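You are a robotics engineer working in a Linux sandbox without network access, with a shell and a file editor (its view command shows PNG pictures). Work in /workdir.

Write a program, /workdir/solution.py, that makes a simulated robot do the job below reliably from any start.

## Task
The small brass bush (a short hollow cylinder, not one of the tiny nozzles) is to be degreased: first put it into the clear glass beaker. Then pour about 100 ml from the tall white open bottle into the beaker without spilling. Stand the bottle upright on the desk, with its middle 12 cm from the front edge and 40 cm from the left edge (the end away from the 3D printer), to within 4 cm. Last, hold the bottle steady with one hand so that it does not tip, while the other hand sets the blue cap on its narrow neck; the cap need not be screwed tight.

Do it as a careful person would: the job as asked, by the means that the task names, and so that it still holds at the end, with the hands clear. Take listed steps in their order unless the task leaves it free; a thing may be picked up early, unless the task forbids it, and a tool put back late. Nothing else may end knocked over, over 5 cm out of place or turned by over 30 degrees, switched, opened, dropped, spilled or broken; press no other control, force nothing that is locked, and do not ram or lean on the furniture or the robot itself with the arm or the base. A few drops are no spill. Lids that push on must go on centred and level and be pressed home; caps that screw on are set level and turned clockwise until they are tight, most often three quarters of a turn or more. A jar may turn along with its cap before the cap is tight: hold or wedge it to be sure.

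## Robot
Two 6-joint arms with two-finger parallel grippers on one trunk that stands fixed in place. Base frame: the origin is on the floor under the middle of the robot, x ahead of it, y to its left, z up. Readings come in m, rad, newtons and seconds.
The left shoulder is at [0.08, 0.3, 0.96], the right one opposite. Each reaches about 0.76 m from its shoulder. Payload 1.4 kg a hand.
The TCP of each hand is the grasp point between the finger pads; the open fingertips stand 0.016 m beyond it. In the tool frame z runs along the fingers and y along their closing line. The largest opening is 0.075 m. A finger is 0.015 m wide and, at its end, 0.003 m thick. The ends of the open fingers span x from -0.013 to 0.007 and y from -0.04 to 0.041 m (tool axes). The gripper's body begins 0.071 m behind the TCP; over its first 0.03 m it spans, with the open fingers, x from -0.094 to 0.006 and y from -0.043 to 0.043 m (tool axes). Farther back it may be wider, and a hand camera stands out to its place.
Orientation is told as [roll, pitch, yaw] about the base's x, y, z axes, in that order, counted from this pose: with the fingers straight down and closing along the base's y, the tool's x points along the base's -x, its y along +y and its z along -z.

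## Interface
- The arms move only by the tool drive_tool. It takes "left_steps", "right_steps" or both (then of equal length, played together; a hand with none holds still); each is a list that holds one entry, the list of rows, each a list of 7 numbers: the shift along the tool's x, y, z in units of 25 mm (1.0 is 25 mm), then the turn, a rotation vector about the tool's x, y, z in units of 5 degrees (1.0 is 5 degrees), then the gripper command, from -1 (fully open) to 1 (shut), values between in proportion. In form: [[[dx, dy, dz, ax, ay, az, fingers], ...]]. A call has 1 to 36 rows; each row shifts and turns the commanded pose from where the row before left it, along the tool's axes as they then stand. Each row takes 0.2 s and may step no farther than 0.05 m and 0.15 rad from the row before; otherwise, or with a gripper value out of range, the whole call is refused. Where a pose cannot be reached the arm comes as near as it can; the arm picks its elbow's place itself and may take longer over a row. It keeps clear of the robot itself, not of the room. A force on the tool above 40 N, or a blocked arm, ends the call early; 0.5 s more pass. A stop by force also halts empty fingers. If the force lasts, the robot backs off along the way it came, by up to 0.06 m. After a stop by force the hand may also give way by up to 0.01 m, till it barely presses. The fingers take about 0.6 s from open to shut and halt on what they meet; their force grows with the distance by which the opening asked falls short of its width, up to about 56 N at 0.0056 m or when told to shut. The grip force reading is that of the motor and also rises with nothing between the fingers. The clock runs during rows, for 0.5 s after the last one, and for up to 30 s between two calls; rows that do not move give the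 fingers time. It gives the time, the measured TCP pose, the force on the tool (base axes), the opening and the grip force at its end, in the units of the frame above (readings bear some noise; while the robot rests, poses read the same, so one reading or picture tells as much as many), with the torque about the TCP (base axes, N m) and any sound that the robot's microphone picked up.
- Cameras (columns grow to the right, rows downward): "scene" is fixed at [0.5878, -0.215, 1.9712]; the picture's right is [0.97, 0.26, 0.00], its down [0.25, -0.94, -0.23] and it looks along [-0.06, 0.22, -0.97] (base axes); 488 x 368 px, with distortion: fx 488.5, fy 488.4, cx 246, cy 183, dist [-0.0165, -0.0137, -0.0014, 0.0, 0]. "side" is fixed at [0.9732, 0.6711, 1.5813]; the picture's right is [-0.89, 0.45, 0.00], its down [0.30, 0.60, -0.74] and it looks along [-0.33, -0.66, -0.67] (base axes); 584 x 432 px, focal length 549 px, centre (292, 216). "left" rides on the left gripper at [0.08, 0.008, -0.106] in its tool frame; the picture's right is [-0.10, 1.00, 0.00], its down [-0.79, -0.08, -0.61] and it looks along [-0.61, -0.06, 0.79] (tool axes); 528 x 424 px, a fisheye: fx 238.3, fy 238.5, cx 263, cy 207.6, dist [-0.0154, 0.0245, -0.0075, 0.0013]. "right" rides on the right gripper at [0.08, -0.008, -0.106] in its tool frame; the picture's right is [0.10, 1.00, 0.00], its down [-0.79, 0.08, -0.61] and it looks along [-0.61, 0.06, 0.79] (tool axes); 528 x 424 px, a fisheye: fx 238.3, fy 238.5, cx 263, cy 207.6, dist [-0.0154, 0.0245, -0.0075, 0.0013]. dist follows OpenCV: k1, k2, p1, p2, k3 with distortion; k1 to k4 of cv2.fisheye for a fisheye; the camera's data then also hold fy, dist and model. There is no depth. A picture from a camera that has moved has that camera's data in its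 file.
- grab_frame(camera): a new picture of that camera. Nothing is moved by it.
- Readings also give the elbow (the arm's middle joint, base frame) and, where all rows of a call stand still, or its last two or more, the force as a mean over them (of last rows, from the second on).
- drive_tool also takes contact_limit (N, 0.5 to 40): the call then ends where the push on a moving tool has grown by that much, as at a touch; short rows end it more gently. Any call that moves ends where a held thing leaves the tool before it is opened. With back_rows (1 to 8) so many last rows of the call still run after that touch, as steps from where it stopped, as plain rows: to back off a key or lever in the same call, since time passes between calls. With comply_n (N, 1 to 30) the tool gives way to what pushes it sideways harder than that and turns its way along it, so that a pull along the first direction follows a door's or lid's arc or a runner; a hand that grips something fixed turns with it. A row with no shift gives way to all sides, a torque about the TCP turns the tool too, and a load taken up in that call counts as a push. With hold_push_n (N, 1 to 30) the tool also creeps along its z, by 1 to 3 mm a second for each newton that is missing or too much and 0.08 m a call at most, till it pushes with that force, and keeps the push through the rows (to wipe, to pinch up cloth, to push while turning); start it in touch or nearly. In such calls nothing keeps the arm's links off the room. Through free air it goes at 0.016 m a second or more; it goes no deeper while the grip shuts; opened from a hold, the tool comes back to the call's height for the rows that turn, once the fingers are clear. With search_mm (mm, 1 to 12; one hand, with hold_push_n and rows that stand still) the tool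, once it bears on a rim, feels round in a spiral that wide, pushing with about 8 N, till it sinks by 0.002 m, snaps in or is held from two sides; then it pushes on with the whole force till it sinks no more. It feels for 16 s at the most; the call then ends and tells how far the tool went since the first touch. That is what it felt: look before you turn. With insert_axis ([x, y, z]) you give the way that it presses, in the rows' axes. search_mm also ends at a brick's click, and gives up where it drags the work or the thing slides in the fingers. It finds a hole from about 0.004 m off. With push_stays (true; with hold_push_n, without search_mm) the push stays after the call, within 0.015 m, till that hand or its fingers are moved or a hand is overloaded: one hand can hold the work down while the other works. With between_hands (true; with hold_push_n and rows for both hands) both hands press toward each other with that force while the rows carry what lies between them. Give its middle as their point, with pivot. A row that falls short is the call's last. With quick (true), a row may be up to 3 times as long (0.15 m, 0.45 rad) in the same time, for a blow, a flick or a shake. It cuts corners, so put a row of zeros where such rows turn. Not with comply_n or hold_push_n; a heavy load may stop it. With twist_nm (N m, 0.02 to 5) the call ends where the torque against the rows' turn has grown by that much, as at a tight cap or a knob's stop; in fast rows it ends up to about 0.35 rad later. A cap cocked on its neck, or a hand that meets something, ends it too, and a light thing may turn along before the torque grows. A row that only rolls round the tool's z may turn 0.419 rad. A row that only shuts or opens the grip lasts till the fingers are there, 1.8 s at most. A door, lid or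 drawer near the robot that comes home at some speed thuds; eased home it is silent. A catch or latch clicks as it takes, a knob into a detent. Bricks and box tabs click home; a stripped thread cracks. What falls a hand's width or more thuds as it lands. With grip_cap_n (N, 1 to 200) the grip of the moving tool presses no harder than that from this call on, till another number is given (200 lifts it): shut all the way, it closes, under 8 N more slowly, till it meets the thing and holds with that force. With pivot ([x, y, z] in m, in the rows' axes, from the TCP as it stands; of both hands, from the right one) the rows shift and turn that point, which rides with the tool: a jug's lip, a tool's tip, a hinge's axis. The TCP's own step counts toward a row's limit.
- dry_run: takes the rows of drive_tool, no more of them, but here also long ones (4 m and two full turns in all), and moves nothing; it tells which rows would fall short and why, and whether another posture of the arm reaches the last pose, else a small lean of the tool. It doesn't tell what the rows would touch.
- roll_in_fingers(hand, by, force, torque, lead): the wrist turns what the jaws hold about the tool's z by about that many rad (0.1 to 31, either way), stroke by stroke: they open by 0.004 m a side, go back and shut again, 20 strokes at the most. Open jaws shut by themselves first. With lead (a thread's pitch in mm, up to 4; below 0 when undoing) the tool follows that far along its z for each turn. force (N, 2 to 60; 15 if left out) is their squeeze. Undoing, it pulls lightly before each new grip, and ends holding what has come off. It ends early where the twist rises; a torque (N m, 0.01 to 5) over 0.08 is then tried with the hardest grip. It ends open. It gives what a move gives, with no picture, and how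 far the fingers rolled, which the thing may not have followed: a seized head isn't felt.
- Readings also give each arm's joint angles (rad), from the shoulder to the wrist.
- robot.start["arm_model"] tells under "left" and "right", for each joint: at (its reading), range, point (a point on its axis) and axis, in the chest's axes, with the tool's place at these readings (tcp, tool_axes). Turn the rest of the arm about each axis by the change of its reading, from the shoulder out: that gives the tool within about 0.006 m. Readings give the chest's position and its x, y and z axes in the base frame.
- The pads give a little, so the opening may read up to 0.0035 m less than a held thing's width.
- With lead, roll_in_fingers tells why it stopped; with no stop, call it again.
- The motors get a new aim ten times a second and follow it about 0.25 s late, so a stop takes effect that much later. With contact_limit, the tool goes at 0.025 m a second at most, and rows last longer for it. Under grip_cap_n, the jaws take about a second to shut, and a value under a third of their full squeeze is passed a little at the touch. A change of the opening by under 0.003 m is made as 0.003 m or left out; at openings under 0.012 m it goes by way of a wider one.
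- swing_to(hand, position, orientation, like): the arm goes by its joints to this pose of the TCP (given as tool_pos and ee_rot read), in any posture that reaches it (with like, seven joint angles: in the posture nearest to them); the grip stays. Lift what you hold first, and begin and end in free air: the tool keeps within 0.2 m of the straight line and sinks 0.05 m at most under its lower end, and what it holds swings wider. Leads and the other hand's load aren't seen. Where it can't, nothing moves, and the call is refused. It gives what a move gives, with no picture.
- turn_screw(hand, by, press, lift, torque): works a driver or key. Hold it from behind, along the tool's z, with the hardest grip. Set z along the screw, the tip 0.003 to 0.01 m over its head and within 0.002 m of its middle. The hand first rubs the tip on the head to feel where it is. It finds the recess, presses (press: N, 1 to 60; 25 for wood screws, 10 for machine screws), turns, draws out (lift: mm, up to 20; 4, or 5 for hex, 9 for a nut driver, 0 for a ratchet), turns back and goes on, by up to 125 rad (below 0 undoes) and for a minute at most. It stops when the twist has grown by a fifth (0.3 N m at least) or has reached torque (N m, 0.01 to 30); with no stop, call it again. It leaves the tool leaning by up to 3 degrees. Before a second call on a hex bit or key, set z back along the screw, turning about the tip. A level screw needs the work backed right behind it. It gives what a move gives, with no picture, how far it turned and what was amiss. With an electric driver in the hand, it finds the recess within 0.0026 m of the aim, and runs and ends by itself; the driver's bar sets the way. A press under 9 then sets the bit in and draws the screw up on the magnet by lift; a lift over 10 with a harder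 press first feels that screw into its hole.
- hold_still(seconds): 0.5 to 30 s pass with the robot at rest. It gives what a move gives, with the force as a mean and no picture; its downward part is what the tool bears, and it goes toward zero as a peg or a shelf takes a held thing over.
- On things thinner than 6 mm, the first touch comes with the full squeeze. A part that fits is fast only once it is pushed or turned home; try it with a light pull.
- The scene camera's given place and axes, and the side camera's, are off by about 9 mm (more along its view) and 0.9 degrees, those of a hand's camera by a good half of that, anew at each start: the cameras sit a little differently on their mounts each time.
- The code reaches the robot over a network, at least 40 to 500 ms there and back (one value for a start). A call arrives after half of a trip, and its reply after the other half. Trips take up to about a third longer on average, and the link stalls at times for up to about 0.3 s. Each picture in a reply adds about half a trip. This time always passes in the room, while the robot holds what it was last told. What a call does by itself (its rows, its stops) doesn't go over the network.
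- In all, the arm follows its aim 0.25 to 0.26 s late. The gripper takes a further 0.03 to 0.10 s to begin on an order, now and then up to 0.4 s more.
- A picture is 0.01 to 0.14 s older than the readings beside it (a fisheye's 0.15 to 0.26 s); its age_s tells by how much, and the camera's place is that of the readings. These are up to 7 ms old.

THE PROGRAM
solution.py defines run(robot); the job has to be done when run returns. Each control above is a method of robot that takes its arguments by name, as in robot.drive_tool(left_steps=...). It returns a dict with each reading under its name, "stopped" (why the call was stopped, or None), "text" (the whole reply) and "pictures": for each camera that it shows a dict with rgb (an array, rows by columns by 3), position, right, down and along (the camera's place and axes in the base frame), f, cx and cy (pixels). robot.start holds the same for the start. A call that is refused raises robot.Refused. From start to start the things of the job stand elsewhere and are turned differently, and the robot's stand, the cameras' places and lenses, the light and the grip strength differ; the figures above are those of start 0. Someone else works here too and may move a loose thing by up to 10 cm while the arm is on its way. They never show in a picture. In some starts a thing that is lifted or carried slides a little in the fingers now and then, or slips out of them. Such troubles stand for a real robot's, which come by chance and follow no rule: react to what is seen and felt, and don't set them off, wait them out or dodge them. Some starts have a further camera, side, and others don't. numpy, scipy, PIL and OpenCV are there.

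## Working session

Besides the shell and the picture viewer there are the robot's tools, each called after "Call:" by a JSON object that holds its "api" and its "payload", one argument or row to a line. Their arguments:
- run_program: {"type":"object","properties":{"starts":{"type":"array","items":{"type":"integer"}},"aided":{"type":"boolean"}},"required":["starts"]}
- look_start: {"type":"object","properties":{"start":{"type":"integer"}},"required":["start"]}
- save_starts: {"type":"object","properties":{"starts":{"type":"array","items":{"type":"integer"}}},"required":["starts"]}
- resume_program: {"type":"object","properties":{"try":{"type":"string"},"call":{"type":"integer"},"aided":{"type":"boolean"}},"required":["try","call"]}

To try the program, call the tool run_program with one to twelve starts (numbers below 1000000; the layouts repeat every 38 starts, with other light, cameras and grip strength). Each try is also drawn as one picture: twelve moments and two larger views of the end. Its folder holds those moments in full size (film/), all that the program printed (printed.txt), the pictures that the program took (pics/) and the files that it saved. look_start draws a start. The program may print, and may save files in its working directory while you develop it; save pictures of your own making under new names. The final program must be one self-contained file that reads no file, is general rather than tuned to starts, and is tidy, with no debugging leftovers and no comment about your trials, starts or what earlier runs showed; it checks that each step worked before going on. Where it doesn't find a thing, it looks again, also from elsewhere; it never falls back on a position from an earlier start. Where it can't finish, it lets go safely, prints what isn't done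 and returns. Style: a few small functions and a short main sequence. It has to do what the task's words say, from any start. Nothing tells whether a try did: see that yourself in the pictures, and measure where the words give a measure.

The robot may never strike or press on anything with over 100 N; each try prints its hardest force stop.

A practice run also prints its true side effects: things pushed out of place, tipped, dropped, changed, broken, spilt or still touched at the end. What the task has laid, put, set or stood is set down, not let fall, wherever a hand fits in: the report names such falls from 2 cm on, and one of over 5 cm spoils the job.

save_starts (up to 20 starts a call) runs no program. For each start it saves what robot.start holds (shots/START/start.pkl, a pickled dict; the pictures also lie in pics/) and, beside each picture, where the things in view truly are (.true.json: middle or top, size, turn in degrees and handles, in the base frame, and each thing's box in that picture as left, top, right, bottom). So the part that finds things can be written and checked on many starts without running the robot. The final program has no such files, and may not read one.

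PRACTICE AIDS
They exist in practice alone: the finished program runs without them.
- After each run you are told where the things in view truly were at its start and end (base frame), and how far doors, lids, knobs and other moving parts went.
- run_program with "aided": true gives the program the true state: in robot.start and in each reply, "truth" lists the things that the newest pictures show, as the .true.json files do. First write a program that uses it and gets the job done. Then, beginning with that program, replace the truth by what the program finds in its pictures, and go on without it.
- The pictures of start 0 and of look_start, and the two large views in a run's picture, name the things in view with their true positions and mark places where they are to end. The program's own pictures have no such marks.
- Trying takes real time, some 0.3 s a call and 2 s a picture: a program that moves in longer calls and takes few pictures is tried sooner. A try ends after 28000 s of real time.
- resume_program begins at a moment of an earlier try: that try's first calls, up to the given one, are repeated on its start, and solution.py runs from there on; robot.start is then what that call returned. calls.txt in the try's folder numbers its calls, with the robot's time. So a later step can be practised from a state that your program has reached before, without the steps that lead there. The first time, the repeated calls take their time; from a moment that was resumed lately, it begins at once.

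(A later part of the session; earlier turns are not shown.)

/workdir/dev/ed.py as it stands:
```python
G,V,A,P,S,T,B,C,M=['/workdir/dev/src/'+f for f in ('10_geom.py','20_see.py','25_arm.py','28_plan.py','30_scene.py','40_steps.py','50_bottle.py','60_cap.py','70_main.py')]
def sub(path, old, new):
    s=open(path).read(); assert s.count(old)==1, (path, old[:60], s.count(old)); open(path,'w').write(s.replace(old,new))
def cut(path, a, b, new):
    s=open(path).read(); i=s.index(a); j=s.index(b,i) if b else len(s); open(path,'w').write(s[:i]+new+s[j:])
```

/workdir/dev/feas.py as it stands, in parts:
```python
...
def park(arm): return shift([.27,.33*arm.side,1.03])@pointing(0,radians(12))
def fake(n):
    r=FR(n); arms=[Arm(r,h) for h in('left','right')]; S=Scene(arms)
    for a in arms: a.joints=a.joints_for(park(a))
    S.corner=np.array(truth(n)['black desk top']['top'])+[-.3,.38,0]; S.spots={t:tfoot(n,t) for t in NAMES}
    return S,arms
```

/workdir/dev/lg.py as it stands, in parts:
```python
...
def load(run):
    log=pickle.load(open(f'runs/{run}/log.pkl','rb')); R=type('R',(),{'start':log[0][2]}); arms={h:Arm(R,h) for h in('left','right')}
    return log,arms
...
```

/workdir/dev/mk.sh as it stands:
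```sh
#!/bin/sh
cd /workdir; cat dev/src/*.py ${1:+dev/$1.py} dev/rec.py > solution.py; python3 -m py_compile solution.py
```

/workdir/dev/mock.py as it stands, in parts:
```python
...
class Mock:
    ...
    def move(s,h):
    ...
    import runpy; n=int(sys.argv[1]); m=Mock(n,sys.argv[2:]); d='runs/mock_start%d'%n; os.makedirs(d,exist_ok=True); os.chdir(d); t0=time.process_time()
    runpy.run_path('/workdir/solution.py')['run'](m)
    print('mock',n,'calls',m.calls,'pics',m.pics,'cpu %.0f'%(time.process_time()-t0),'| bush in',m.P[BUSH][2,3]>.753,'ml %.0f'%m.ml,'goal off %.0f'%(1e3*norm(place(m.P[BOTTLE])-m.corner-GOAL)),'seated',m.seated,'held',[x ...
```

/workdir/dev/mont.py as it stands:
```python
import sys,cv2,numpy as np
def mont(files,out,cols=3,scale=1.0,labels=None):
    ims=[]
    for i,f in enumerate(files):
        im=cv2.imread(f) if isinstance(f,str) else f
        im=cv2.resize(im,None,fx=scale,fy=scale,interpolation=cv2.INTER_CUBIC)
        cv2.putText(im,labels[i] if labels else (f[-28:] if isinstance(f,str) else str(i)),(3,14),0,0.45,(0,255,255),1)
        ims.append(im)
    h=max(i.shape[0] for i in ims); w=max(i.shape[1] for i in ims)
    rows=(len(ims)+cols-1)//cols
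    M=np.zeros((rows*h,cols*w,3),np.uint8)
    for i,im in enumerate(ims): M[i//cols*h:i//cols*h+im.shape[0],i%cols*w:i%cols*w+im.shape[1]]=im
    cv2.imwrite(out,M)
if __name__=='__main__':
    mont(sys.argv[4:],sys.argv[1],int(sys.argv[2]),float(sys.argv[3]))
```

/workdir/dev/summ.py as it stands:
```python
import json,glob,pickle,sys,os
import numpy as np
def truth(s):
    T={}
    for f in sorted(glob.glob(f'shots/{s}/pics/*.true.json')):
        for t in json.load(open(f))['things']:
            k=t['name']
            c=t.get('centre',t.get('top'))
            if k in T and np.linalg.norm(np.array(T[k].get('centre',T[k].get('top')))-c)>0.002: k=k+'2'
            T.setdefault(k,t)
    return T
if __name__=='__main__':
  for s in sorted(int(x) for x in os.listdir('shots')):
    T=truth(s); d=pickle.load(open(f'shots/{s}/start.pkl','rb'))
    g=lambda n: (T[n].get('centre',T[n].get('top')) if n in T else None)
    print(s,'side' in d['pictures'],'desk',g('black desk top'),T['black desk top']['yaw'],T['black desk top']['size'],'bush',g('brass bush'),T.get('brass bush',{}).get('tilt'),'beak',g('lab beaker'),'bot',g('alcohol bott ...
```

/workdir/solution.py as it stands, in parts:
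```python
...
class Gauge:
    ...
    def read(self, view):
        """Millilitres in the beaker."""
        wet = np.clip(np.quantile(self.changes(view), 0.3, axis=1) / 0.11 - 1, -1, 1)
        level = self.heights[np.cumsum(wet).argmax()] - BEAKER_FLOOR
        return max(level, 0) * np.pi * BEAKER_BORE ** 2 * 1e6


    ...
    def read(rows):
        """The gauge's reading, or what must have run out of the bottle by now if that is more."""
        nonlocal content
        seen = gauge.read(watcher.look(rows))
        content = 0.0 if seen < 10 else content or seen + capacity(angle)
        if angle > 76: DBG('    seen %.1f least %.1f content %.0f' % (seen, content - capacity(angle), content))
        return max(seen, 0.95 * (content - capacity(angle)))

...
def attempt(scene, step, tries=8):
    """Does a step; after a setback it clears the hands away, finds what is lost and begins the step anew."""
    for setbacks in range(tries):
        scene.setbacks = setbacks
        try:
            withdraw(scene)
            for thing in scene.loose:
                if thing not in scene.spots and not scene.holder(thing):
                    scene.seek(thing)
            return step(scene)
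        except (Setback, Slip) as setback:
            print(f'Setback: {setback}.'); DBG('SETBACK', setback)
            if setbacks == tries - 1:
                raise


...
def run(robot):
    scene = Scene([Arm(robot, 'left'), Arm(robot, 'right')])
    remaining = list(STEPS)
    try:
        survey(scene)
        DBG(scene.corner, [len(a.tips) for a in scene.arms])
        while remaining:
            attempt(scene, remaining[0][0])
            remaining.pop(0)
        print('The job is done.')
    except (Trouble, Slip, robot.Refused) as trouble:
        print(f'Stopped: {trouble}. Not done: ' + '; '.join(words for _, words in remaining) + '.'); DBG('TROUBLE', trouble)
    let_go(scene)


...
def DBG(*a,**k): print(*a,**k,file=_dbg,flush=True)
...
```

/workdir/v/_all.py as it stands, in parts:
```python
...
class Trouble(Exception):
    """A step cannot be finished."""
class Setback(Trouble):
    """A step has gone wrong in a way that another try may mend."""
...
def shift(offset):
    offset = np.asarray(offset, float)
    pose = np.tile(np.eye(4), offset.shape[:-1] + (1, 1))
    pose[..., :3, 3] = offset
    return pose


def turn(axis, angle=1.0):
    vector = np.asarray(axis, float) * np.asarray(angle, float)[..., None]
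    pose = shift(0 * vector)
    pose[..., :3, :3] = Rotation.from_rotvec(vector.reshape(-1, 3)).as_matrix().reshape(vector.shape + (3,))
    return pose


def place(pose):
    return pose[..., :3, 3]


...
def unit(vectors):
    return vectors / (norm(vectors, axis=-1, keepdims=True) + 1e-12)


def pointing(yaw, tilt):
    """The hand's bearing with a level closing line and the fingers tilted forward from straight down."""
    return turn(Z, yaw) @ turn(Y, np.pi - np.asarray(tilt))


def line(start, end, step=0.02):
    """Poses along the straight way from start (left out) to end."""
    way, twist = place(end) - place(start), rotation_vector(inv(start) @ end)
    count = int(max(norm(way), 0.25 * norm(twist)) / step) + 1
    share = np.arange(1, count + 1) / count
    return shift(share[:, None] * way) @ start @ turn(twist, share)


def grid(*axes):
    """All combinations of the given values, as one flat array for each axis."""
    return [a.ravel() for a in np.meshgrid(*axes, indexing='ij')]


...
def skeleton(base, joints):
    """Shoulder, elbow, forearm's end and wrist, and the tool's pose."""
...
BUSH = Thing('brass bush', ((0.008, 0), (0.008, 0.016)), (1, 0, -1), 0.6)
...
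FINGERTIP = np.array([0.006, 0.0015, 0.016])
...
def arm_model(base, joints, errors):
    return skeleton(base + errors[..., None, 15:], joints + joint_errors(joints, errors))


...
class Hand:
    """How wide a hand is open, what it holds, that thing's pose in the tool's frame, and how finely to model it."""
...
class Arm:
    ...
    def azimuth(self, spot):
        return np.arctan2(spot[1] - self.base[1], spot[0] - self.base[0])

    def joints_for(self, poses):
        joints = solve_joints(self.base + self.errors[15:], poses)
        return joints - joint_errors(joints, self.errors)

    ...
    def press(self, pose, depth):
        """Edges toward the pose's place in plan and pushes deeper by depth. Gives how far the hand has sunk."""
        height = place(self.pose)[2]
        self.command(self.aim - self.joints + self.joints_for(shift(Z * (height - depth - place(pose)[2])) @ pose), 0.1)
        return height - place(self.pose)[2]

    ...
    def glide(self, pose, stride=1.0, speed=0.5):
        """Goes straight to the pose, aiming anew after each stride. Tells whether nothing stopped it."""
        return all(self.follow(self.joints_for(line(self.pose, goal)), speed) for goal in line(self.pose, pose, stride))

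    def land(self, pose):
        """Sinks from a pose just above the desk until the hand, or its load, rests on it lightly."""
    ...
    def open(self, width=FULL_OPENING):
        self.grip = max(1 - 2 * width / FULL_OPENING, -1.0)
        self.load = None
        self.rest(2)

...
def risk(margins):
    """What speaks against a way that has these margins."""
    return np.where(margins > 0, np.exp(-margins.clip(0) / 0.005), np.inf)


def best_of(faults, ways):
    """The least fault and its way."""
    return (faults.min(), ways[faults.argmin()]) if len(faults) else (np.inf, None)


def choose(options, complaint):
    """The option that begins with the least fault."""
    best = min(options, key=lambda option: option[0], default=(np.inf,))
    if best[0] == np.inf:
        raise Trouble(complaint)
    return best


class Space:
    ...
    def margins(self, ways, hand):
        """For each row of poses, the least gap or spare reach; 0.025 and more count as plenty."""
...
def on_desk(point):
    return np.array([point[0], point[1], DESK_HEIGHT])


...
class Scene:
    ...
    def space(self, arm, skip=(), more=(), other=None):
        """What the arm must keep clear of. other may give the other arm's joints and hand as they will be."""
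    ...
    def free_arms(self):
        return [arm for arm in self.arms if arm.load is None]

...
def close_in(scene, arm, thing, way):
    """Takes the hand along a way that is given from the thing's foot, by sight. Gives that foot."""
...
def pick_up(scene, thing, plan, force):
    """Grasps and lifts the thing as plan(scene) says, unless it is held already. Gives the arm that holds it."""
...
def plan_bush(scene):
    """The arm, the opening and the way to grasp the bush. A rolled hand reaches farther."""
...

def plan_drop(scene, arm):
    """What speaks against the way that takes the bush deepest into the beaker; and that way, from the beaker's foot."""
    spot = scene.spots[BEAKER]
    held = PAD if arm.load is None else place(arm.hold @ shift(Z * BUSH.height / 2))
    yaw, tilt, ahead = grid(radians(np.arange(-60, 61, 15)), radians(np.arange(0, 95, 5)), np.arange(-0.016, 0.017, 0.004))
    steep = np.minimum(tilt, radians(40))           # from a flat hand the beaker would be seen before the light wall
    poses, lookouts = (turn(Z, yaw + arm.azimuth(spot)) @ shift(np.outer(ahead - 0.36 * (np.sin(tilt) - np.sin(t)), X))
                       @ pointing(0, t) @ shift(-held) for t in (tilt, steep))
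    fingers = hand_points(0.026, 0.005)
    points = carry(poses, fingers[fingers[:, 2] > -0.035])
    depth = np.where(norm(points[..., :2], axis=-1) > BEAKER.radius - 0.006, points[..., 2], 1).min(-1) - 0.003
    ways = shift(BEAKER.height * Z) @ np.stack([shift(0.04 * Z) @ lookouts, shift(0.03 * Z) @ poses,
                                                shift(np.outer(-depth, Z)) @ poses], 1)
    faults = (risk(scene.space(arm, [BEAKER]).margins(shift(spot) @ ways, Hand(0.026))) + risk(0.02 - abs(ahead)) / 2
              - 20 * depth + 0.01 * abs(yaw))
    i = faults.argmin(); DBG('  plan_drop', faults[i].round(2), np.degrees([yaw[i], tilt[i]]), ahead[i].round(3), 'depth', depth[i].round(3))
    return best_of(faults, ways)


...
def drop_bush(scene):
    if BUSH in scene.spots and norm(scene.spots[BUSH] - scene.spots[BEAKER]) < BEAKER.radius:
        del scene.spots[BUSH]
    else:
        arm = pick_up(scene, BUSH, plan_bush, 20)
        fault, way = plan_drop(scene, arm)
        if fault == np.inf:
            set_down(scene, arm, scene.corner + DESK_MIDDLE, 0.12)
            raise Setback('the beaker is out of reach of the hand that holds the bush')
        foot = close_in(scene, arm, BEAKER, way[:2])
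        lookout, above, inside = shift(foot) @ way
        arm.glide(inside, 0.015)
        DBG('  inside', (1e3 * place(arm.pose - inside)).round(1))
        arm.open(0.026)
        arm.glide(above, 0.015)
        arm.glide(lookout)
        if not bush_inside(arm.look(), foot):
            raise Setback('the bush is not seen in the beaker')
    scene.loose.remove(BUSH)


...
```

```bash
cd /workdir && cat > dev/t42.py <<'EOF'
# true moves of things that no hand made, from the logs of aided runs
import pickle,glob,numpy as np,os
np.set_printoptions(precision=3,suppress=True)
N={'brass bush':.008,'lab beaker':.035,'alcohol bottle':.033,'alcohol bottle cap':.017}; n=0
for d in sorted(glob.glob('runs/01[6-9]*')+glob.glob('runs/02*')):
    if not os.path.exists(d+'/log.pkl'): continue
    log=pickle.load(open(d+'/log.pkl','rb')); last={}; n+=1; hands=None
    for i,(m,k,r) in enumerate(log):
        if 'left_tool_pos' in r: hands=np.array([r['left_tool_pos'],r['right_tool_pos']]); w=[r['left_grip_width'],r['right_grip_width']]
        for t in r.get('truth') or []:
            if t['name'] in N and 'centre' in t:
                p=np.array(t['centre']); q=last.get(t['name']); last[t['name']]=p
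                if q is not None and np.linalg.norm(p-q)>.03 and abs(p[2]-q[2])<.002 and np.linalg.norm(hands-p,axis=1).min()>.045 and p[2]<{'brass bush':.76,'lab beaker':.8,'alcohol bottle':.829,'alcohol bottle cap':.76}[t['name']]:
                    rr=lambda p:min(np.hypot(p[0]-.06,p[1]-s) for s in(.3,-.3))
                    print(d[5:],i,t['name'],q[:2],'->',p[:2],'d %.3f r %.3f -> %.3f'%(np.linalg.norm(p-q),rr(q),rr(p)))
print(n)
EOF
python3 dev/t42.py
```

```text
016_start9 84 lab beaker [0.569 0.089] -> [0.534 0.1  ] d 0.037 r 0.551 -> 0.514
016_start9 353 alcohol bottle cap [ 0.76  -0.175] -> [ 0.597 -0.298] d 0.204 r 0.711 -> 0.537
016_start9 355 alcohol bottle cap [ 0.576 -0.313] -> [ 0.504 -0.367] d 0.090 r 0.516 -> 0.449
017_start54 50 brass bush [ 0.721 -0.031] -> [ 0.804 -0.017] d 0.084 r 0.714 -> 0.796
018_start73 49 brass bush [0.728 0.039] -> [0.782 0.041] d 0.054 r 0.717 -> 0.767
021_start129 48 brass bush [0.772 0.207] -> [0.818 0.152] d 0.072 r 0.718 -> 0.772
021_start131 58 brass bush [0.769 0.221] -> [0.738 0.223] d 0.031 r 0.713 -> 0.682
022_start141 41 brass bush [0.685 0.116] -> [0.634 0.154] d 0.064 r 0.652 -> 0.592
022_start150 46 brass bush [0.614 0.077] -> [0.627 0.046] d 0.034 r 0.597 -> 0.621
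022_start151 50 brass bush [0.718 0.052] -> [0.652 0.072] d 0.069 r 0.703 -> 0.634
023_start165 57 brass bush [0.739 0.052] -> [0.691 0.087] d 0.059 r 0.723 -> 0.666
59
```

```bash
cd /workdir && cat dev/src/10_geom.py dev/src/28_plan.py; python3 -m pyflakes --version; cat dev/rec.py | head -40
```

```text
"""Degrease the brass bush: bush into the beaker, pour 100 ml, stand the bottle, set its cap on.

The hand cameras do all the finding. The same pictures calibrate the arms, whose readings are
some degrees off: the room's straight edges give a camera's bearing, the things give its place.
Poses are 4 x 4 matrices in the base frame; most helpers also take stacks of them.
"""
from contextlib import suppress
from copy import copy
from dataclasses import dataclass, replace
from functools import lru_cache

import cv2
import numpy as np
from numpy import radians
from numpy.linalg import inv, norm
from scipy.optimize import least_squares
from scipy.spatial import cKDTree
from scipy.spatial.transform import Rotation

X, Y, Z = np.eye(3)
DESK_HEIGHT = 0.75
DESK_DEPTH = 0.60


class Trouble(Exception):
    """A step cannot be finished."""


class Setback(Trouble):
    """A step has gone wrong in a way that another try may mend."""


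class Slip(Exception):
    """A held thing has left the fingers."""


# ---------------------------------------------------------------- poses

def shift(offset):
    offset = np.asarray(offset, float)
    pose = np.tile(np.eye(4), offset.shape[:-1] + (1, 1))
    pose[..., :3, 3] = offset
    return pose


def turn(axis, angle=1.0):
    vector = np.asarray(axis, float) * np.asarray(angle, float)[..., None]
    pose = shift(0 * vector)
    pose[..., :3, :3] = Rotation.from_rotvec(vector.reshape(-1, 3)).as_matrix().reshape(vector.shape + (3,))
    return pose


def place(pose):
    return pose[..., :3, 3]


def rotation_vector(pose):
    return Rotation.from_matrix(pose[..., :3, :3].reshape(-1, 3, 3)).as_rotvec().reshape(place(pose).shape)


def carry(pose, points):
    return points @ pose[..., :3, :3].swapaxes(-1, -2) + place(pose)[..., None, :]


def unit(vectors):
    return vectors / (norm(vectors, axis=-1, keepdims=True) + 1e-12)


def pointing(yaw, tilt):
    """The hand's bearing with a level closing line and the fingers tilted forward from straight down."""
    return turn(Z, yaw) @ turn(Y, np.pi - np.asarray(tilt))


def line(start, end, step=0.02):
    """Poses along the straight way from start (left out) to end."""
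    way, twist = place(end) - place(start), rotation_vector(inv(start) @ end)
    count = int(max(norm(way), 0.25 * norm(twist)) / step) + 1
    share = np.arange(1, count + 1) / count
    return shift(share[:, None] * way) @ start @ turn(twist, share)


def grid(*axes):
    """All combinations of the given values, as one flat array for each axis."""
    return [a.ravel() for a in np.meshgrid(*axes, indexing='ij')]


# ---------------------------------------------------------------- kinematics

LINKS = np.array([0.264, 0.2522, 0.0739])
ELBOW_KINK = 0.2402
LEAST_BEND = 0.3            # a straighter elbow does not come to rest
WRIST_TO_TCP = np.array([0.044, 0.0, 0.1666])
JOINT_LOW = np.array([-1.9, -1.5, ELBOW_KINK + LEAST_BEND, -1.5, -1.5, -2.0])
JOINT_HIGH = np.array([1.9, 2.0, 3.0, 1.5, 1.5, 2.0])


def skeleton(base, joints):
    """Shoulder, elbow, forearm's end and wrist, and the tool's pose."""
    azimuth, pitches = joints[..., 0], np.cumsum(joints[..., 1:4], -1)
    slopes = pitches - [0, ELBOW_KINK, 0]
    outward = np.stack([np.cos(azimuth), np.sin(azimuth), 0 * azimuth], -1)[..., None, :]
    links = (LINKS * np.sin(slopes))[..., None] * outward + (LINKS * np.cos(slopes))[..., None] * Z
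    bones = base + np.cumsum(np.concatenate([0.02 * outward, links], -2), -2)
    tool = (shift(bones[..., 3, :]) @ turn(Z, azimuth) @ turn(Y, pitches[..., 2])
            @ turn(X, joints[..., 4]) @ turn(Z, joints[..., 5]) @ shift(WRIST_TO_TCP))
    return bones, tool


def solve_joints(base, tool, least_bend=0.0):
    """Joint angles for a tool pose, or for the nearest one where it is too far."""
    wrist = place(tool @ shift(-WRIST_TO_TCP)) - base
    azimuth = np.arctan2(wrist[..., 1], wrist[..., 0])
    m = turn(Z, -azimuth) @ tool
    pitch = np.arctan2(m[..., 0, 2], m[..., 2, 2]) % (2 * np.pi)
    out = np.hypot(wrist[..., 0], wrist[..., 1]) - 0.02 - LINKS[2] * np.sin(pitch)
    up = wrist[..., 2] - LINKS[2] * np.cos(pitch)
    a, b = LINKS[:2]
    bend = np.arccos(np.clip((out ** 2 + up ** 2 - a * a - b * b) / (2 * a * b), -1, np.cos(least_bend)))
    shoulder = np.arctan2(out, up) - np.arctan2(b * np.sin(bend), a + b * np.cos(bend))
    elbow = bend + ELBOW_KINK
    return np.stack([azimuth, shoulder, elbow, pitch - shoulder - elbow,
                     -np.arcsin(np.clip(m[..., 1, 2], -1, 1)), np.arctan2(m[..., 1, 0], m[..., 1, 1])], -1)



# ---------------------------------------------------------------- clearance

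def box(low, high):
    """A block: its middle, its half sizes, and a radius that is added round its plan."""
    return [*np.add(low, high) / 2, *np.subtract(high, low) / 2, 0]


def post(x, y, radius, height, foot=0.0):
    return [x, y, foot + height / 2, 0, 0, height / 2, radius]


TRUNK = box((-0.4, -0.45, 0), (0.17, 0.45, 0.94))
# The workplace, from the desk's front left corner.
FURNISHINGS = np.array([
    box((0.05, 0.09, -0.7), (0.7, 1, 0.17)),         # next desk
    box((0.68, -2, -0.7), (1, 1, 2)),                # wall
    box((0.47, -2, 0.41), (1, 1, 2)),                # bins on the wall
    box((0.16, -2, 0), (0.7, -0.75, 0.7)),           # printer
    box((0.03, -2, 0), (0.2, -0.76, 0.15)),          # its base
    box((0.2, -0.72, 0), (0.32, -0.61, 0.25)),       # test tower and spray bottle
    post(0.412, -0.553, 0.085, 0.075),               # bowl
    post(0.061, -0.585, 0.055, 0.010),               # note pad
    post(0.268, -0.452, 0.045, 0.015),               # nozzle packet
    post(0.158, -0.092, 0.028, 0.005),               # key tags
    post(0.25, -0.113, 0.028, 0.005)])


def block_distance(points, block):
    x, y, up = np.moveaxis(abs(points - np.float32(block[:3])) - np.float32(block[3:6]), -1, 0)
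    flat = np.hypot(x.clip(0), y.clip(0)) + np.maximum(x, y).clip(None, 0) - np.float32(block[6])
    return np.hypot(flat.clip(0), up.clip(0)) + np.maximum(flat, up).clip(None, 0)


def between(a, b, spacing):
    """Evenly spread blends of two arrays of points, ends included."""
    return np.linspace(a, b, int(norm(a - b, axis=-1).max() / spacing) + 2)


@lru_cache(maxsize=None)
def hand_points(opening, spacing):
    """Points on the hand, in the tool's frame."""
    points = []
    for part in hand_parts(opening):
        for a, b in zip(part, part[1:]):
            sheet = between(a, b, spacing)
            sheet = between(sheet[..., [0, 3], :], sheet[..., [1, 2], :], spacing)
            points.append(between(sheet[..., 0, :], sheet[..., 1, :], spacing).reshape(-1, 3))
    return np.unique(np.concatenate(points).round(5), axis=0)


def thing_points(thing):
    rings = np.concatenate([between(np.array(a), np.array(b), 0.03)[:-1] for a, b in zip(thing.profile, thing.profile[1:])]
                           + [[thing.profile[-1]]])
    return carry(turn(Z, np.arange(12) * np.pi / 6), rings[:, :1] * X + rings[:, 1:] * Z).reshape(-1, 3)


def arm_balls(arm, joints, hand):
    """Balls that cover the arm from its elbow on, and its load: middles, radii, and which may touch the desk."""
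    bones, tool = arm_model(arm.base, joints, arm.errors)
    unturned = arm_model(arm.base, joints * [1, 1, 1, 1, 0, 0], arm.errors)[1]
    links = np.concatenate([np.linspace(bones[..., 1, :], bones[..., 2, :], 6, axis=-2), bones[..., 3:, :],
                            carry(unturned, np.array([[-0.105, 0, -0.175]]))], -2)
    camera = place(arm.mount) + np.outer([0.005, -0.025, -0.055], X) - 0.005 * Z
    own = hand_points(hand.opening, hand.spacing)
    held = np.zeros((0, 3)) if hand.load is None else carry(hand.hold, thing_points(hand.load))
    middles = np.concatenate([links, carry(tool, np.concatenate([camera, own, held]))], -2)
    counts = [links.shape[-2], len(camera), len(own), len(held)]
    low = np.r_[np.zeros(sum(counts[:2]), bool), own[:, 2] > -0.025, np.ones(len(held), bool)]
    return np.float32(middles), np.repeat([0.04, 0.013, 0, 0], counts), low


def risk(margins):
    """What speaks against a way that has these margins."""
    return np.where(margins > 0, np.exp(-margins.clip(0) / 0.005), np.inf)


def best_of(faults, ways):
    """The least fault and its way."""
    return (faults.min(), ways[faults.argmin()]) if len(faults) else (np.inf, None)


def choose(options, complaint):
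    """The option that begins with the least fault."""
    best = min(options, key=lambda option: option[0], default=(np.inf,))
    if best[0] == np.inf:
        raise Trouble(complaint)
    return best


class Space:
    """What one arm has to keep clear of: the desk, some blocks and the other arm.

    After setbacks, chance has a say among good ways, so that each try differs from the last.
    """

    def __init__(self, arm, blocks, other, setbacks):
        self.arm, self.blocks = arm, blocks
        self.chance, self.whim = np.random.default_rng(setbacks), 0.016 if setbacks else 0.0
        middles, radii, _ = other
        self.trees = {radius: cKDTree(middles[..., radii == radius, :].reshape(-1, 3)) for radius in set(radii)}

    def apart(self, points):
        """How far points are from the other arm."""
        return np.min([tree.query(points, distance_upper_bound=0.09 + radius)[0] - radius - 0.004
                       for radius, tree in self.trees.items()], 0)

    def sight_gaps(self, eyes, target):
        """How far the other arm stays from the lines of sight to a target."""
        return self.apart(np.linspace(eyes, target, 12, axis=-2)[..., :-2, :]).min(-1)

    def gaps(self, joints, hand, landing=False):
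        """The least gap at each set of joint angles. In landing, fingertips and load may near the desk."""
        middles, radii, low = arm_balls(self.arm, joints, hand)
        gaps = middles[..., 2] - DESK_HEIGHT + landing * (0.006 + 0.02 * low)
        for block in self.blocks:
            gaps = np.minimum(gaps, block_distance(middles, block))
        return (np.minimum(gaps, self.apart(middles)) - radii).min(-1)

    def margins(self, ways, hand):
        """For each row of poses, the least gap or spare reach; 0.025 and more count as plenty."""
        margins = np.minimum(self.arm.room(ways).min(-1), 0.025 - self.whim * self.chance.random(len(ways)))
        for part in np.array_split(np.flatnonzero(margins > 0), len(ways) // 100 + 1):
            if len(part):
                gaps = self.gaps(self.arm.joints_for(ways[part]), hand, landing=True)
                margins[part] = np.minimum(margins[part], gaps.min(-1))
        return margins

    def route(self, goal, hand):
        """Joint angles of a short way to the goal with clearance, by two random via points; or None."""
        arm = self.arm
        ends = np.array([arm.joints, arm.joints_for(goal)])
        end_poses = arm_model(arm.base, ends, arm.errors)[1]
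        end_gaps = self.gaps(ends, hand)
        offsets, spread = np.zeros((1, 2, 5)), np.array([0.08, 0.08, 0.08, 0.3, 0.2])
        for attempt in range(7):
            vias = shift(offsets[..., :3] + place(end_poses)) @ turn(Z, offsets[..., 3]) @ shift(-place(end_poses)) @ end_poses
            vias = solve_joints(arm.base, skeleton(arm.base, arm.joints_for(vias @ turn(Y, offsets[..., 4])))[1], least_bend=0.5)
            vias = vias.clip(JOINT_LOW, JOINT_HIGH)
            if not attempt:
                vias = ends[None]
            knots = np.stack(np.broadcast_arrays(ends[0], vias[:, 0], vias[:, 1], ends[1]), 1)
            ways = np.concatenate([np.linspace(knots[:, i], knots[:, i + 1], n, axis=1) for i, n in enumerate((8, 18, 8))], 1)
            track = place(arm_model(arm.base, ways, arm.errors)[1])
            from_ends = (norm(track[:, :, None] - place(end_poses), axis=-1) - 0.02).clip(0)
            wanted = (end_gaps + 0.4 * from_ends).min(-1).clip(None, 0.03)
            lack = ((wanted - self.gaps(ways, hand)) / (wanted.clip(0) + 0.005)).max(1).clip(0.1)
            length = (norm(np.diff(track, axis=1), axis=-1) + 0.1 * abs(np.diff(ways, axis=1)).max(-1)).sum(1)
            best = np.argmin(length + 1.5 * lack)
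            if lack[best] < 0.2 and attempt != 1:
                break
            guess = offsets[best] if attempt else np.array([-0.02, 0, 0.06, 0, 0])
            offsets = np.r_[offsets[best, None], guess + spread * 0.8 ** attempt * self.chance.normal(size=(50, 2, 5))]
        return knots[best, 1:] if lack[best] < 0.6 else None


# ======== DEV recorder
import pickle as _pk, traceback as _tb
np.set_printoptions(formatter={'float':lambda x:'%.4g'%x}, linewidth=200)
_dbg=open('dbg.txt','w')
def DBG(*a,**k): print(*a,**k,file=_dbg,flush=True)
class _Rec:
    def __init__(s, robot):
        s._r = robot; s.seen = {}; s.start = robot.start; s.Refused = robot.Refused; s.log = [('start', {}, robot.start)]
    def truth(s,r,cam):
        T={t['name']:t for t in r['truth']}; N={BUSH:'brass bush',BEAKER:'lab beaker',BOTTLE:'alcohol bottle',CAP:'alcohol bottle cap'}
        for th,n in N.items():
            if n not in T: continue
            c=np.array(T[n]['centre']); held=[a for a in SCENE.arms if a.load is th]
            if not held and th in s.seen and norm(c-s.seen[th])>.008: DBG('  TRUE MOVE',th.name,(1e3*(c-s.seen[th])).round(),c,T[n].get('tilt'))
            s.seen[th]=c
            if held: s.seen.pop(th)
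            if held and held[0].name==cam and th is not BUSH: DBG('    true',th.name,'est-true',(1e3*(place(held[0].pose@held[0].hold@shift(Z*th.height/2))-c)).round(1),'tilt',T[n].get('tilt'),*(['cap-neck',(1e3*(c-T[N[BOTTLE]]['centre'])-[0,0,85.5]).round(1),T[N[BOTTLE]].get('tilt')] if th is CAP and N[BOTTLE] in T and c[2]>.89 else []))
    def __getattr__(s, n):
        def call(**kw):
            r = getattr(s._r, n)(**kw); s.log.append((n, kw, r))
            if n=='grab_frame' and 'SCENE' in globals():
                r['state']=dict(errors=[a.errors.copy() for a in SCENE.arms],spots={t.name:p.copy() for t,p in SCENE.spots.items()},hold=[a.hold for a in SCENE.arms])
                if 'truth' in r: s.truth(r,kw['camera'])
                DBG('  pic %d (call %d) %s'%(sum(l[0]==n for l in s.log)-1,len(s.log)-1,kw['camera']))
            if r.get('stopped'): print('  [call %d %s stopped: %s]' % (len(s.log) - 1, n, r['stopped'])); DBG('  [call %d stopped: %s]' % (len(s.log) - 1, r['stopped']))
            return r
        return call
_init=Scene.__init__
def _i(s,arms):
    global SCENE; SCENE=s; _init(s,arms)
Scene.__init__=_i
_run = run
def run(robot):
    global REC
    REC = _Rec(robot)
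    try: _run(REC)
    finally: _pk.dump(REC.log, open('log.pkl', 'wb'))
python3.13: No module named pyflakes
```

```bash
cd /workdir && python3 - <<'EOF'
import sys; sys.path.insert(0,'dev')
from ed import *
sub(M,"""print(f'Setback: {setback}.'); DBG('SETBACK', setback)""","""print(f'Setback: {setback}.')
            DBG('SETBACK', setback)""")
sub(M,"""+ '.'); DBG('TROUBLE', trouble)""","""+ '.')
        DBG('TROUBLE', trouble)""")
EOF
cat > dev/final.py <<'EOF'
# builds the final program: dev/src without the DBG lines
import glob,re,ast,sys,builtins
src=''.join(open(f).read() for f in sorted(glob.glob('/workdir/dev/src/*.py')))
src=''.join(l for l in src.splitlines(True) if 'DBG(' not in l)
src=re.sub(r'\n{4,}','\n\n\n',src)
out=sys.argv[1] if len(sys.argv)>1 else '/workdir/solution.py'
open(out,'w').write(src); tree=ast.parse(src)
loads={n.id for n in ast.walk(tree) if isinstance(n,ast.Name) and isinstance(n.ctx,ast.Load)}|{n.attr for n in ast.walk(tree) if isinstance(n,ast.Attribute) and isinstance(n.ctx,ast.Load)}
defs=set()
for n in ast.walk(tree):
    if isinstance(n,(ast.FunctionDef,ast.ClassDef)): defs.add(n.name)
    if isinstance(n,(ast.Import,ast.ImportFrom)): defs|={a.asname or a.name for a in n.names}
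    if isinstance(n,ast.Name) and isinstance(n.ctx,ast.Store): defs.add(n.id)
    if isinstance(n,ast.Attribute) and isinstance(n.ctx,ast.Store): defs.add(n.attr)
print('unused:',sorted(d for d in defs-loads if not d.startswith('_')))
for f in ast.walk(tree):
    if isinstance(f,ast.FunctionDef):
        st={n.id for n in ast.walk(f) if isinstance(n,ast.Name) and isinstance(n.ctx,ast.Store)}|{a.arg for a in f.args.args}
        ld={n.id for n in ast.walk(f) if isinstance(n,ast.Name) and isinstance(n.ctx,ast.Load)}
        if st-ld-{'_','self'}: print(' in',f.name,st-ld-{'_','self'})
        if f.end_lineno-f.lineno>=28: print(' long',f.name,f.end_lineno-f.lineno+1)
L=src.split('\n'); print(len(L),'lines; longest',max(map(len,L)),'; over 120:',sum(len(l)>120 for l in L))
EOF
python3 dev/final.py /tmp/f.py; grep -n "DBG" dev/src/*.py | grep -v "^[^:]*:[0-9]*: *DBG(" | cut -c1-140
```

```text
unused: ['run']
 long calibrate 40
 in plan_bush {'fault'}
 long pour 30
 long seat_cap 32
 in cap_shows {'pose'}
 long set_cap 32
1592 lines; longest 133 ; over 120: 33
dev/src/30_scene.py:147:            if rival > score + 0.1: DBG('    find', thing.name, round(score, 2), round(rival, 2), (other - foot).rou
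dev/src/30_scene.py:152:            self.last = round(score, 2), round(share, 2); DBG(end='')
dev/src/30_scene.py:163:            if thing is target: DBG('    watch', thing.name, *self.last, found and (1e3 * (found[0] - spot)).round(1
dev/src/40_steps.py:103:    i = faults.argmin(); DBG('  plan_drop', faults[i].round(2), np.degrees([yaw[i], tilt[i]]), ahead[i].round(3), 'd
dev/src/50_bottle.py:96:    i = best[faults.argmin()]; DBG('  plan_watch', faults.min().round(2), 'around', np.degrees(around[i]).round(), a
dev/src/50_bottle.py:159:        if angle > 76: DBG('    seen %.1f least %.1f content %.0f' % (seen, content - capacity(angle), content))
dev/src/50_bottle.py:169:            if angle > 76: DBG('  pour %.1f true %.1f ml %.1f rate %.1f t %.1f' % (angle, np.degrees(np.arccos((arm
dev/src/50_bottle.py:221:    i = faults.argmin(); DBG('  aside', faults[i].round(2), x[i], y[i], z[i], np.degrees(arm.joints_for(poses[i])).
```

```bash
cd /workdir && for d in runs/02[123]_*; do echo -n "${d#runs/}: "; grep -E "plan_bush|SETBACK.*bush|TROUBLE" $d/dbg.txt | sed -E 's/ *plan_bush ([0-9.]+) (l|r)[a-z]* ([0-9.]+) yaw,tilt,roll \[([^]]*)\].*/\1\2(\4)/; s/SETBACK the brass bush/!/' | head -8 | tr '\n' ' ' | cut -c1-190; echo; done | grep -v "^[^:]*: 0\.[01][0-9]*[lr]([^)]*) *$"
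```

```text
021_start118:   plan_bush -0.17 left 0.04 yaw,tilt,roll [-23 45 0] z 0.0186 elbow [63 55 48] 

021_start119: 0.33r(62 52 20) TROUBLE the beaker does not hold the wanted amount 

021_start122:   plan_bush -0.21 right 0.04 yaw,tilt,roll [18 48 0] z 0.0182 elbow [65 57 51] 

021_start126:   plan_bush -0.02 left 0.04 yaw,tilt,roll [-11 45 0] z 0.0186 elbow [54 56 57] 

021_start129:   plan_bush -0.03 left 0.04 yaw,tilt,roll [-16 54 0] z 0.021 elbow [71 55 41] ! is not reached   plan_bush -0.02 left 0.03 yaw,tilt,roll [-16 56 20] z 0.0217 elbow [63 53 46] ! is not where 

021_start131: 0.19l(-16 60 30) ! does not stay in the fingers 0.18l(-16 60 30) ! is not where it was   plan_bush -0.17 left 0.04 yaw,tilt,roll [-7 50 -0] z 0.0179 elbow [62 53 46] 


021_start133:   plan_bush -0.16 left 0.04 yaw,tilt,roll [-3 40 -0] z 0.0191 elbow [51 53 54] 

021_start134:   plan_bush -0.16 right 0.04 yaw,tilt,roll [47 45 0] z 0.0186 elbow [63 65 65] 

021_start135:   plan_bush -0.06 right 0.04 yaw,tilt,roll [19 48 -0] z 0.0182 elbow [56 58 58] 

021_start136:   plan_bush -0.16 left 0.04 yaw,tilt,roll [-88 30 0] z 0.0199 elbow [61 56 51] ! does not stay in the fingers   plan_bush -0.18 left 0.04 yaw,tilt,roll [-88 30 0] z 0.0199 elbow [47 51 53] !

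021_start137: 0.2l(-19 45 -0) 

022_start138:   plan_bush -0.06 left 0.04 yaw,tilt,roll [-24 48 0] z 0.0182 elbow [54 56 57] 

022_start139: 0.41l(-20 60 30) TROUBLE the cap does not sink over the neck 

022_start141:   plan_bush -0.08 left 0.04 yaw,tilt,roll [-17 52 0] z 0.0176 elbow [63 54 47] ! is not where it was   plan_bush -0.15 left 0.04 yaw,tilt,roll [-45 40 0] z 0.0191 elbow [57 59 60] 

022_start142:   plan_bush -0.05 left 0.04 yaw,tilt,roll [-61 48 0] z 0.0182 elbow [51 54 54] 

022_start143:   plan_bush -0.15 left 0.04 yaw,tilt,roll [-53 40 0] z 0.0191 elbow [61 64 64] 

022_start145:   plan_bush -0.19 left 0.04 yaw,tilt,roll [-26 50 0] z 0.0179 elbow [49 51 51] 




022_start150:   plan_bush -0.16 left 0.04 yaw,tilt,roll [-21 40 0] z 0.0191 elbow [70 72 73] ! is not reached   plan_bush -0.15 left 0.04 yaw,tilt,roll [-21 40 0] z 0.0191 elbow [70 72 73] ! is not where 

022_start151: 0.2l(-31 60 30) ! is not reached 0.18l(-31 58 30) ! is not where it was   plan_bush -0.21 left 0.04 yaw,tilt,roll [-31 45 0] z 0.0186 elbow [58 61 61] 

022_start157: 0.32r(72 54 -0) 


023_start153:   plan_bush -0.16 left 0.04 yaw,tilt,roll [-14 40 0] z 0.0191 elbow [62 65 65] 

023_start154:   plan_bush -0.13 left 0.04 yaw,tilt,roll [-23 52 0] z 0.0176 elbow [61 52 44] 

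023_start155:   plan_bush -0.15 left 0.04 yaw,tilt,roll [-19 48 -0] z 0.0182 elbow [51 53 53] 


023_start159:   plan_bush -0.15 left 0.04 yaw,tilt,roll [-24 45 -0] z 0.0186 elbow [66 58 53] 

023_start161: 0.9l(-30 58 20) 

023_start163:   plan_bush -0.16 left 0.04 yaw,tilt,roll [-19 40 0] z 0.0191 elbow [60 63 63] 

023_start165: 0.38l(-30 60 30) ! is not reached 0.3l(-30 60 30) ! is not where it was   plan_bush -0.2 left 0.04 yaw,tilt,roll [-19 48 0] z 0.0182 elbow [67 59 54] 

023_start166:   plan_bush -0.03 left 0.03 yaw,tilt,roll [-81 52 20] z 0.0221 elbow [82 83 84] 

023_start168: 1.14l(-37 60 30) 

023_start178:   plan_bush -0.14 left 0.04 yaw,tilt,roll [-15 50 0] z 0.0179 elbow [60 51 43] 
```

```bash
cd /workdir && cat dev/feas.py | head -30; cat dev/t16.py | head -30
```

```text
from off import *
class FR:
    def __init__(s,n): s.start=pickle.load(open(f'shots/{n}/start.pkl','rb'))
def park(arm): return shift([.27,.33*arm.side,1.03])@pointing(0,radians(12))
def fake(n):
    r=FR(n); arms=[Arm(r,h) for h in('left','right')]; S=Scene(arms)
    for a in arms: a.joints=a.joints_for(park(a))
    S.corner=np.array(truth(n)['black desk top']['top'])+[-.3,.38,0]; S.spots={t:tfoot(n,t) for t in NAMES}
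    return S,arms
# offline feasibility of the whole plan chain: python3 dev/t16.py WRIST_ERR_DEG layouts...
from feas import *
import off, builtins
def seterr(a,deg):
    e=np.zeros(18); e[3]=radians(deg)
    e[15:]=place(skeleton(a.base,a.home)[1]-arm_model(a.base,a.home,e)[1]); a.errors=e; a.joints=a.joints_for(park(a))
def go(S,a,pose,tag,out):
    r=S.space(a).route(pose,a.hand)
    if r is None: out.append('NOROUTE:'+tag)
    a.joints=a.joints_for(pose)
def el(a,p): return int(np.degrees(a.joints_for(p)[2]))
def chain(n,deg,move=None):
    S,arms=fake(n); out=[]; F=[]
    import lg
    for a in arms: seterr(a,deg); S.views.append(View(a,a.robot.start['pictures'][a.name],.075))
    if move: move(S)
    _c=off.choose
    def ch(o,c):
        b=_c(o,c); F.append(b[0]); return b
    off.choose=ch
    try:
        a,op,way=plan_bush(S); w=shift(S.spots[BUSH])@way; ang=np.degrees(Rotation.from_matrix(way[-1][:3,:3]).as_euler('ZYZ')*[1,-1,1]+[0,np.pi,0]).round().astype(int)
        out.append('bush %.2f %s t%d r%d e%d/%d'%(F[-1],a.name[0],ang[1],ang[2],el(a,w[1]),el(a,w[2]))); a.opening=op; go(S,a,w[0],'bush',out)
        a.load,a.hold,a.opening=BUSH,inv(shift(-.003*Z)@way[-1]),.015; del S.spots[BUSH]
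        f,w=plan_drop(S,a); w=shift(S.spots[BEAKER])@w; out.append('drop %.2f e%d'%(f,el(a,w[1]))); go(S,a,w[0],'drop',out); a.load=None; a.opening=.022; go(S,a,park(a),'park1',out); a.opening=.075
        a,op,way=plan_bottle(S); w=shift(S.spots[BOTTLE])@way; out.append('bottle %.2f %s'%(F[-1],a.name[0])); go(S,a,w[0],'bottle',out)
        a.load,a.hold,a.opening=BOTTLE,inv(way[-1]),.065; a.joints=a.joints_for(shift(.04*Z)@w[-1]); del S.spots[BOTTLE]; b=S.partner(a)
        f,m,sp=plan_pour(S,a,a.hold); B=shift(S.spots[BEAKER])@tipped(m,sp,POUR_ANGLES); out.append('pour %.2f e%d'%(f,min(el(a,p@inv(a.hold)) for p in B)))
        S.travel=lambda arm,pose,speed=1:go(S,arm,pose,'aside',out); hold_aside(S,a); f,p=plan_watch(S,b,B)
        out.append('watch %.2f'%f); go(S,b,p,'watch',out); go(S,a,B[0]@inv(a.hold),'pour',out)
```

```bash
cd /workdir && cat > /tmp/drag.txt <<'EOF'
def plan_drag(scene):
    """The arm and the way that brings the tip of its shut fingers to just above the bush's top."""
    spot, options = scene.spots[BUSH], []
    yaw, tilt, roll, short = grid(radians(np.arange(-30, 31, 10)), radians(np.arange(51, 79, 3)),
                                  radians(np.arange(-45, 46, 15)), (-0.003, 0, 0.003))
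    for arm in scene.free_arms():
        touch = (turn(Z, yaw + arm.azimuth(spot)) @ shift(BUSH.height * Z - np.outer(short, X))
                 @ pointing(0, tilt) @ turn(Z, roll) @ shift(-FINGERTIP * [1, 0, 1]))
        ways = shift(np.outer((0.05, 0.018, 0.003), Z) + np.outer((0.04, 0.01, 0), unit((arm.base - spot) * [1, 1, 0]))) @ touch[:, None]
        faults = risk(scene.space(arm, [BUSH]).margins(shift(spot) @ ways, Hand(0))) + 50 * short + 0.1 * roll ** 2
        options.append(best_of(faults, ways) + (arm,))
    return choose(options, 'the bush is out of reach')
EOF
cat > dev/t43.py <<'EOF'
from feas import *
import off
exec(open('/tmp/drag.txt').read(),off.__dict__)
def seterr(a,deg):
    e=np.zeros(18); e[3]=radians(deg)
    e[15:]=place(skeleton(a.base,a.home)[1]-arm_model(a.base,a.home,e)[1]); a.errors=e; a.joints=a.joints_for(park(a))
for deg in (-4,0,4):
    S,arms=fake(1)
    for a in arms: seterr(a,deg)
    for r in np.arange(.72,.80,.008):
        S.spots[BUSH]=on_desk(arms[0].base+r*np.array([np.cos(-.1),np.sin(-.1),0])); o=[]
        try: off.plan_bush(S); o.append('grasp')
        except Trouble: o.append('-')
        try:
            f,w,a=off.plan_drag(S); o.append('drag %.2f'%f); o.append(np.degrees(Rotation.from_matrix(w[-1][:3,:3]).as_euler('ZYZ')*[1,-1,1]+[0,np.pi,0]).round()); o.append(np.degrees(a.joints_for(shift(S.spots[BUSH])@w)[:,2]).round())
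        except Trouble: o.append('-')
        print(deg,'%.3f'%r,*o)
        if o==['-','-']: break
EOF
python3 dev/t43.py
```

```text
-4 0.720 grasp drag -0.01 [-16.0  66.0  45.0] [ 70.0  52.0  43.0]
-4 0.728 grasp drag 0.04 [-16.0  69.0  45.0] [ 69.0  50.0  41.0]
-4 0.736 - drag 0.37 [-26.0  72.0  45.0] [ 67.0  46.0  35.0]
-4 0.744 - drag 0.67 [-16.0  72.0  45.0] [ 67.0  46.0  35.0]
-4 0.752 - -
0 0.720 grasp drag -0.08 [-16.0  63.0  45.0] [ 74.0  58.0  51.0]
0 0.728 grasp drag -0.06 [-26.0  66.0  45.0] [ 73.0  57.0  49.0]
0 0.736 grasp drag -0.02 [-16.0  66.0  45.0] [ 70.0  53.0  44.0]
0 0.744 grasp drag 0.02 [-16.0  69.0  45.0] [ 69.0  51.0  42.0]
0 0.752 - drag 0.34 [-16.0  69.0  45.0] [ 67.0  47.0  37.0]
0 0.760 - drag 0.62 [-16.0  72.0  45.0] [ 66.0  45.0  32.0]
0 0.768 - -
4 0.720 grasp drag -0.10 [-26.0  60.0  30.0] [ 73.0  59.0  52.0]
4 0.728 grasp drag -0.10 [-16.0  60.0  30.0] [ 71.0  56.0  49.0]
4 0.736 grasp drag -0.08 [-16.0  63.0  45.0] [ 74.0  59.0  52.0]
4 0.744 grasp drag -0.06 [-26.0  66.0  45.0] [ 73.0  57.0  50.0]
4 0.752 grasp drag -0.03 [-16.0  66.0  45.0] [ 70.0  53.0  45.0]
4 0.760 grasp drag 0.02 [-16.0  69.0  45.0] [ 70.0  52.0  43.0]
4 0.768 - drag 0.29 [-16.0  69.0  45.0] [ 67.0  48.0  38.0]
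4 0.776 - drag 0.52 [-16.0  72.0  45.0] [ 66.0  46.0  34.0]
4 0.784 - -
```

```bash
cd /workdir && cp -r dev/src dev/src_run023 && python3 - <<'EOF'
import sys; sys.path.insert(0,'dev')
from ed import *
sub(G,'''class Slip(Exception):''','''class NoWay(Trouble):
    """No plan is found for a move."""


class Slip(Exception):''')
sub(P,"        raise Trouble(complaint)","        raise NoWay(complaint)")
sub(T,'''def plan_drop(scene, arm):''','''def plan_drag(scene):
    """The way on which shut fingers come down on the bush's top and draw it back, from its foot; and the arm."""
    spot, options = scene.spots[BUSH], []
    yaw, tilt, roll, short = grid(radians(np.arange(-40, 41, 10)), radians(np.arange(51, 79, 3)),
                                  radians(np.arange(-45, 46, 15)), (-0.002, 0.001, 0.004))
    for arm in scene.free_arms():
        touch = (turn(Z, yaw) @ shift(BUSH.height * Z - np.outer(short, X))
                 @ pointing(0, tilt) @ turn(Z, roll) @ shift(-FINGERTIP * [1, 0, 1]))
        stops = shift([(-0.04, 0, 0.05), (-0.01, 0, 0.018), (0, 0, 0.003), (-0.04, 0, 0)])
        ways = turn(Z, arm.azimuth(spot)) @ stops @ touch[:, None]
        faults = risk(scene.space(arm, [BUSH]).margins(shift(spot) @ ways, Hand(0))) + 50 * short + 0.1 * roll ** 2
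        options.append(best_of(faults, ways) + (arm,))
    DBG('  plan_drag', [(round(f, 2), a.name, w is not None and np.degrees(Rotation.from_matrix(w[-1][:3, :3]).as_euler('ZYZ') * [1, -1, 1] + [0, np.pi, 0]).round()) for f, w, a in options])
    return choose(options, 'the bush is out of reach')[1:]


def take_bush(scene):
    """Picks up the bush. Where it lies too far off for that, a fingertip draws it nearer first."""
    with suppress(NoWay):
        return pick_up(scene, BUSH, plan_bush, 20)
    way, arm = plan_drag(scene)
    arm.open(0)
    foot = close_in(scene, arm, BUSH, way[:-1])
    touch, drawn = shift(foot) @ way[-2:]
    arm.land(touch)
    for pose in line(touch, drawn, 0.008):
        arm.press(pose, 0)
        DBG('  drag', (1e3 * place(arm.pose - touch)).round(1))
    scene.spots[BUSH] = on_desk(foot + place(arm.pose - touch))
    arm.glide(shift(0.04 * Z) @ arm.pose)
    raise Setback('the bush had to be drawn nearer')


def plan_drop(scene, arm):''')
sub(T,"        arm = pick_up(scene, BUSH, plan_bush, 20)\n        fault","        arm = take_bush(scene)\n        fault")
EOF
cat > dev/x20.py <<'EOF'

_pb=plan_bush; _n=[]
def plan_bush(scene):
    if not _n or (scene.spots[BUSH][:2]==_n[0][:2]).all():
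        _n.append(scene.spots[BUSH].copy()); raise NoWay('forced')
    return _pb(scene)
STEPS=STEPS[:1]
EOF
sh dev/mk.sh x20; python3 dev/mock.py 30 | tail; grep -v "pic " runs/mock_start30/dbg.txt | head -30 | cut -c1-150
```

```text
Setback: the bush had to be drawn nearer.
Setback: the brass bush is not where it was.
  grip brass bush [-4.111 -0.9972 16.37]
The job is done.
mock 30 calls 107 pics 24 cpu 30 | bush in True ml 0 goal off 69 seated False held [None, None]
bottle 0.86 cap 0.9 brass bush 1.0 beaker 0.8 [0.398 0.351 0.75] [4, 4]
  plan_drag [(np.float64(-0.02), 'left', array([-5, 60, -45])), (np.float64(inf), 'right', array([-9, 51, -45]))]
    watch brass bush 1.0 1.0 [-4.7 -1.8 1.6]
    glance brass bush 1.0 1.0 [-5.1 -0.7 1.9] elbow 72.0
  at [0.3 -0.1 0.3]
    glance brass bush 1.0 1.0 [-3.4 -0.7 1.3] elbow 56.0
  at [0.2 -0.1 0.2]
  land [-0.1 0 -5.4] elbow 49.0
  land [-0 0 -9.4]
  land [-0 0 -13.4]
  land [-0 0 -17.3]
  drag [-8.5 2.2 -17.3]
  drag [-12.9 3.3 -17.5]
  drag [-19.3 4.9 -17.7]
  drag [-25.7 6.6 -17.8]
  drag [-32.2 8.2 -18]
  drag [-38.7 9.9 -18.1]
SETBACK the bush had to be drawn nearer
  plan_drop 0.39 [0 85] -0.012 depth -0.011
  plan_drop 0.72 [0 85] -0.012 depth -0.011
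  plan_bush 0.45 left 0.04 yaw,tilt,roll [-16 50 0] z 0.0179 elbow [64 56 49]
    find brass bush 0.42 1.0 [0.032 -0.007 0]
    watch brass bush 1.0 1.0 [35.2 -7.1 2.8]
  MOVED brass bush [0.035 -0.007 0.003]
SETBACK the brass bush is not where it was
  plan_drop 0.4 [0 90] -0.008 depth -0.012
  plan_drop 0.72 [0 85] -0.012 depth -0.011
  plan_bush 1.07 left 0.03 yaw,tilt,roll [-15 60 30] z 0.0233 elbow [72 54 39]
    watch brass bush 1.0 1.0 [-5 3.1 2]
    glance brass bush 1.0 1.0 [-4.1 2.4 1.9] elbow 72.0
```

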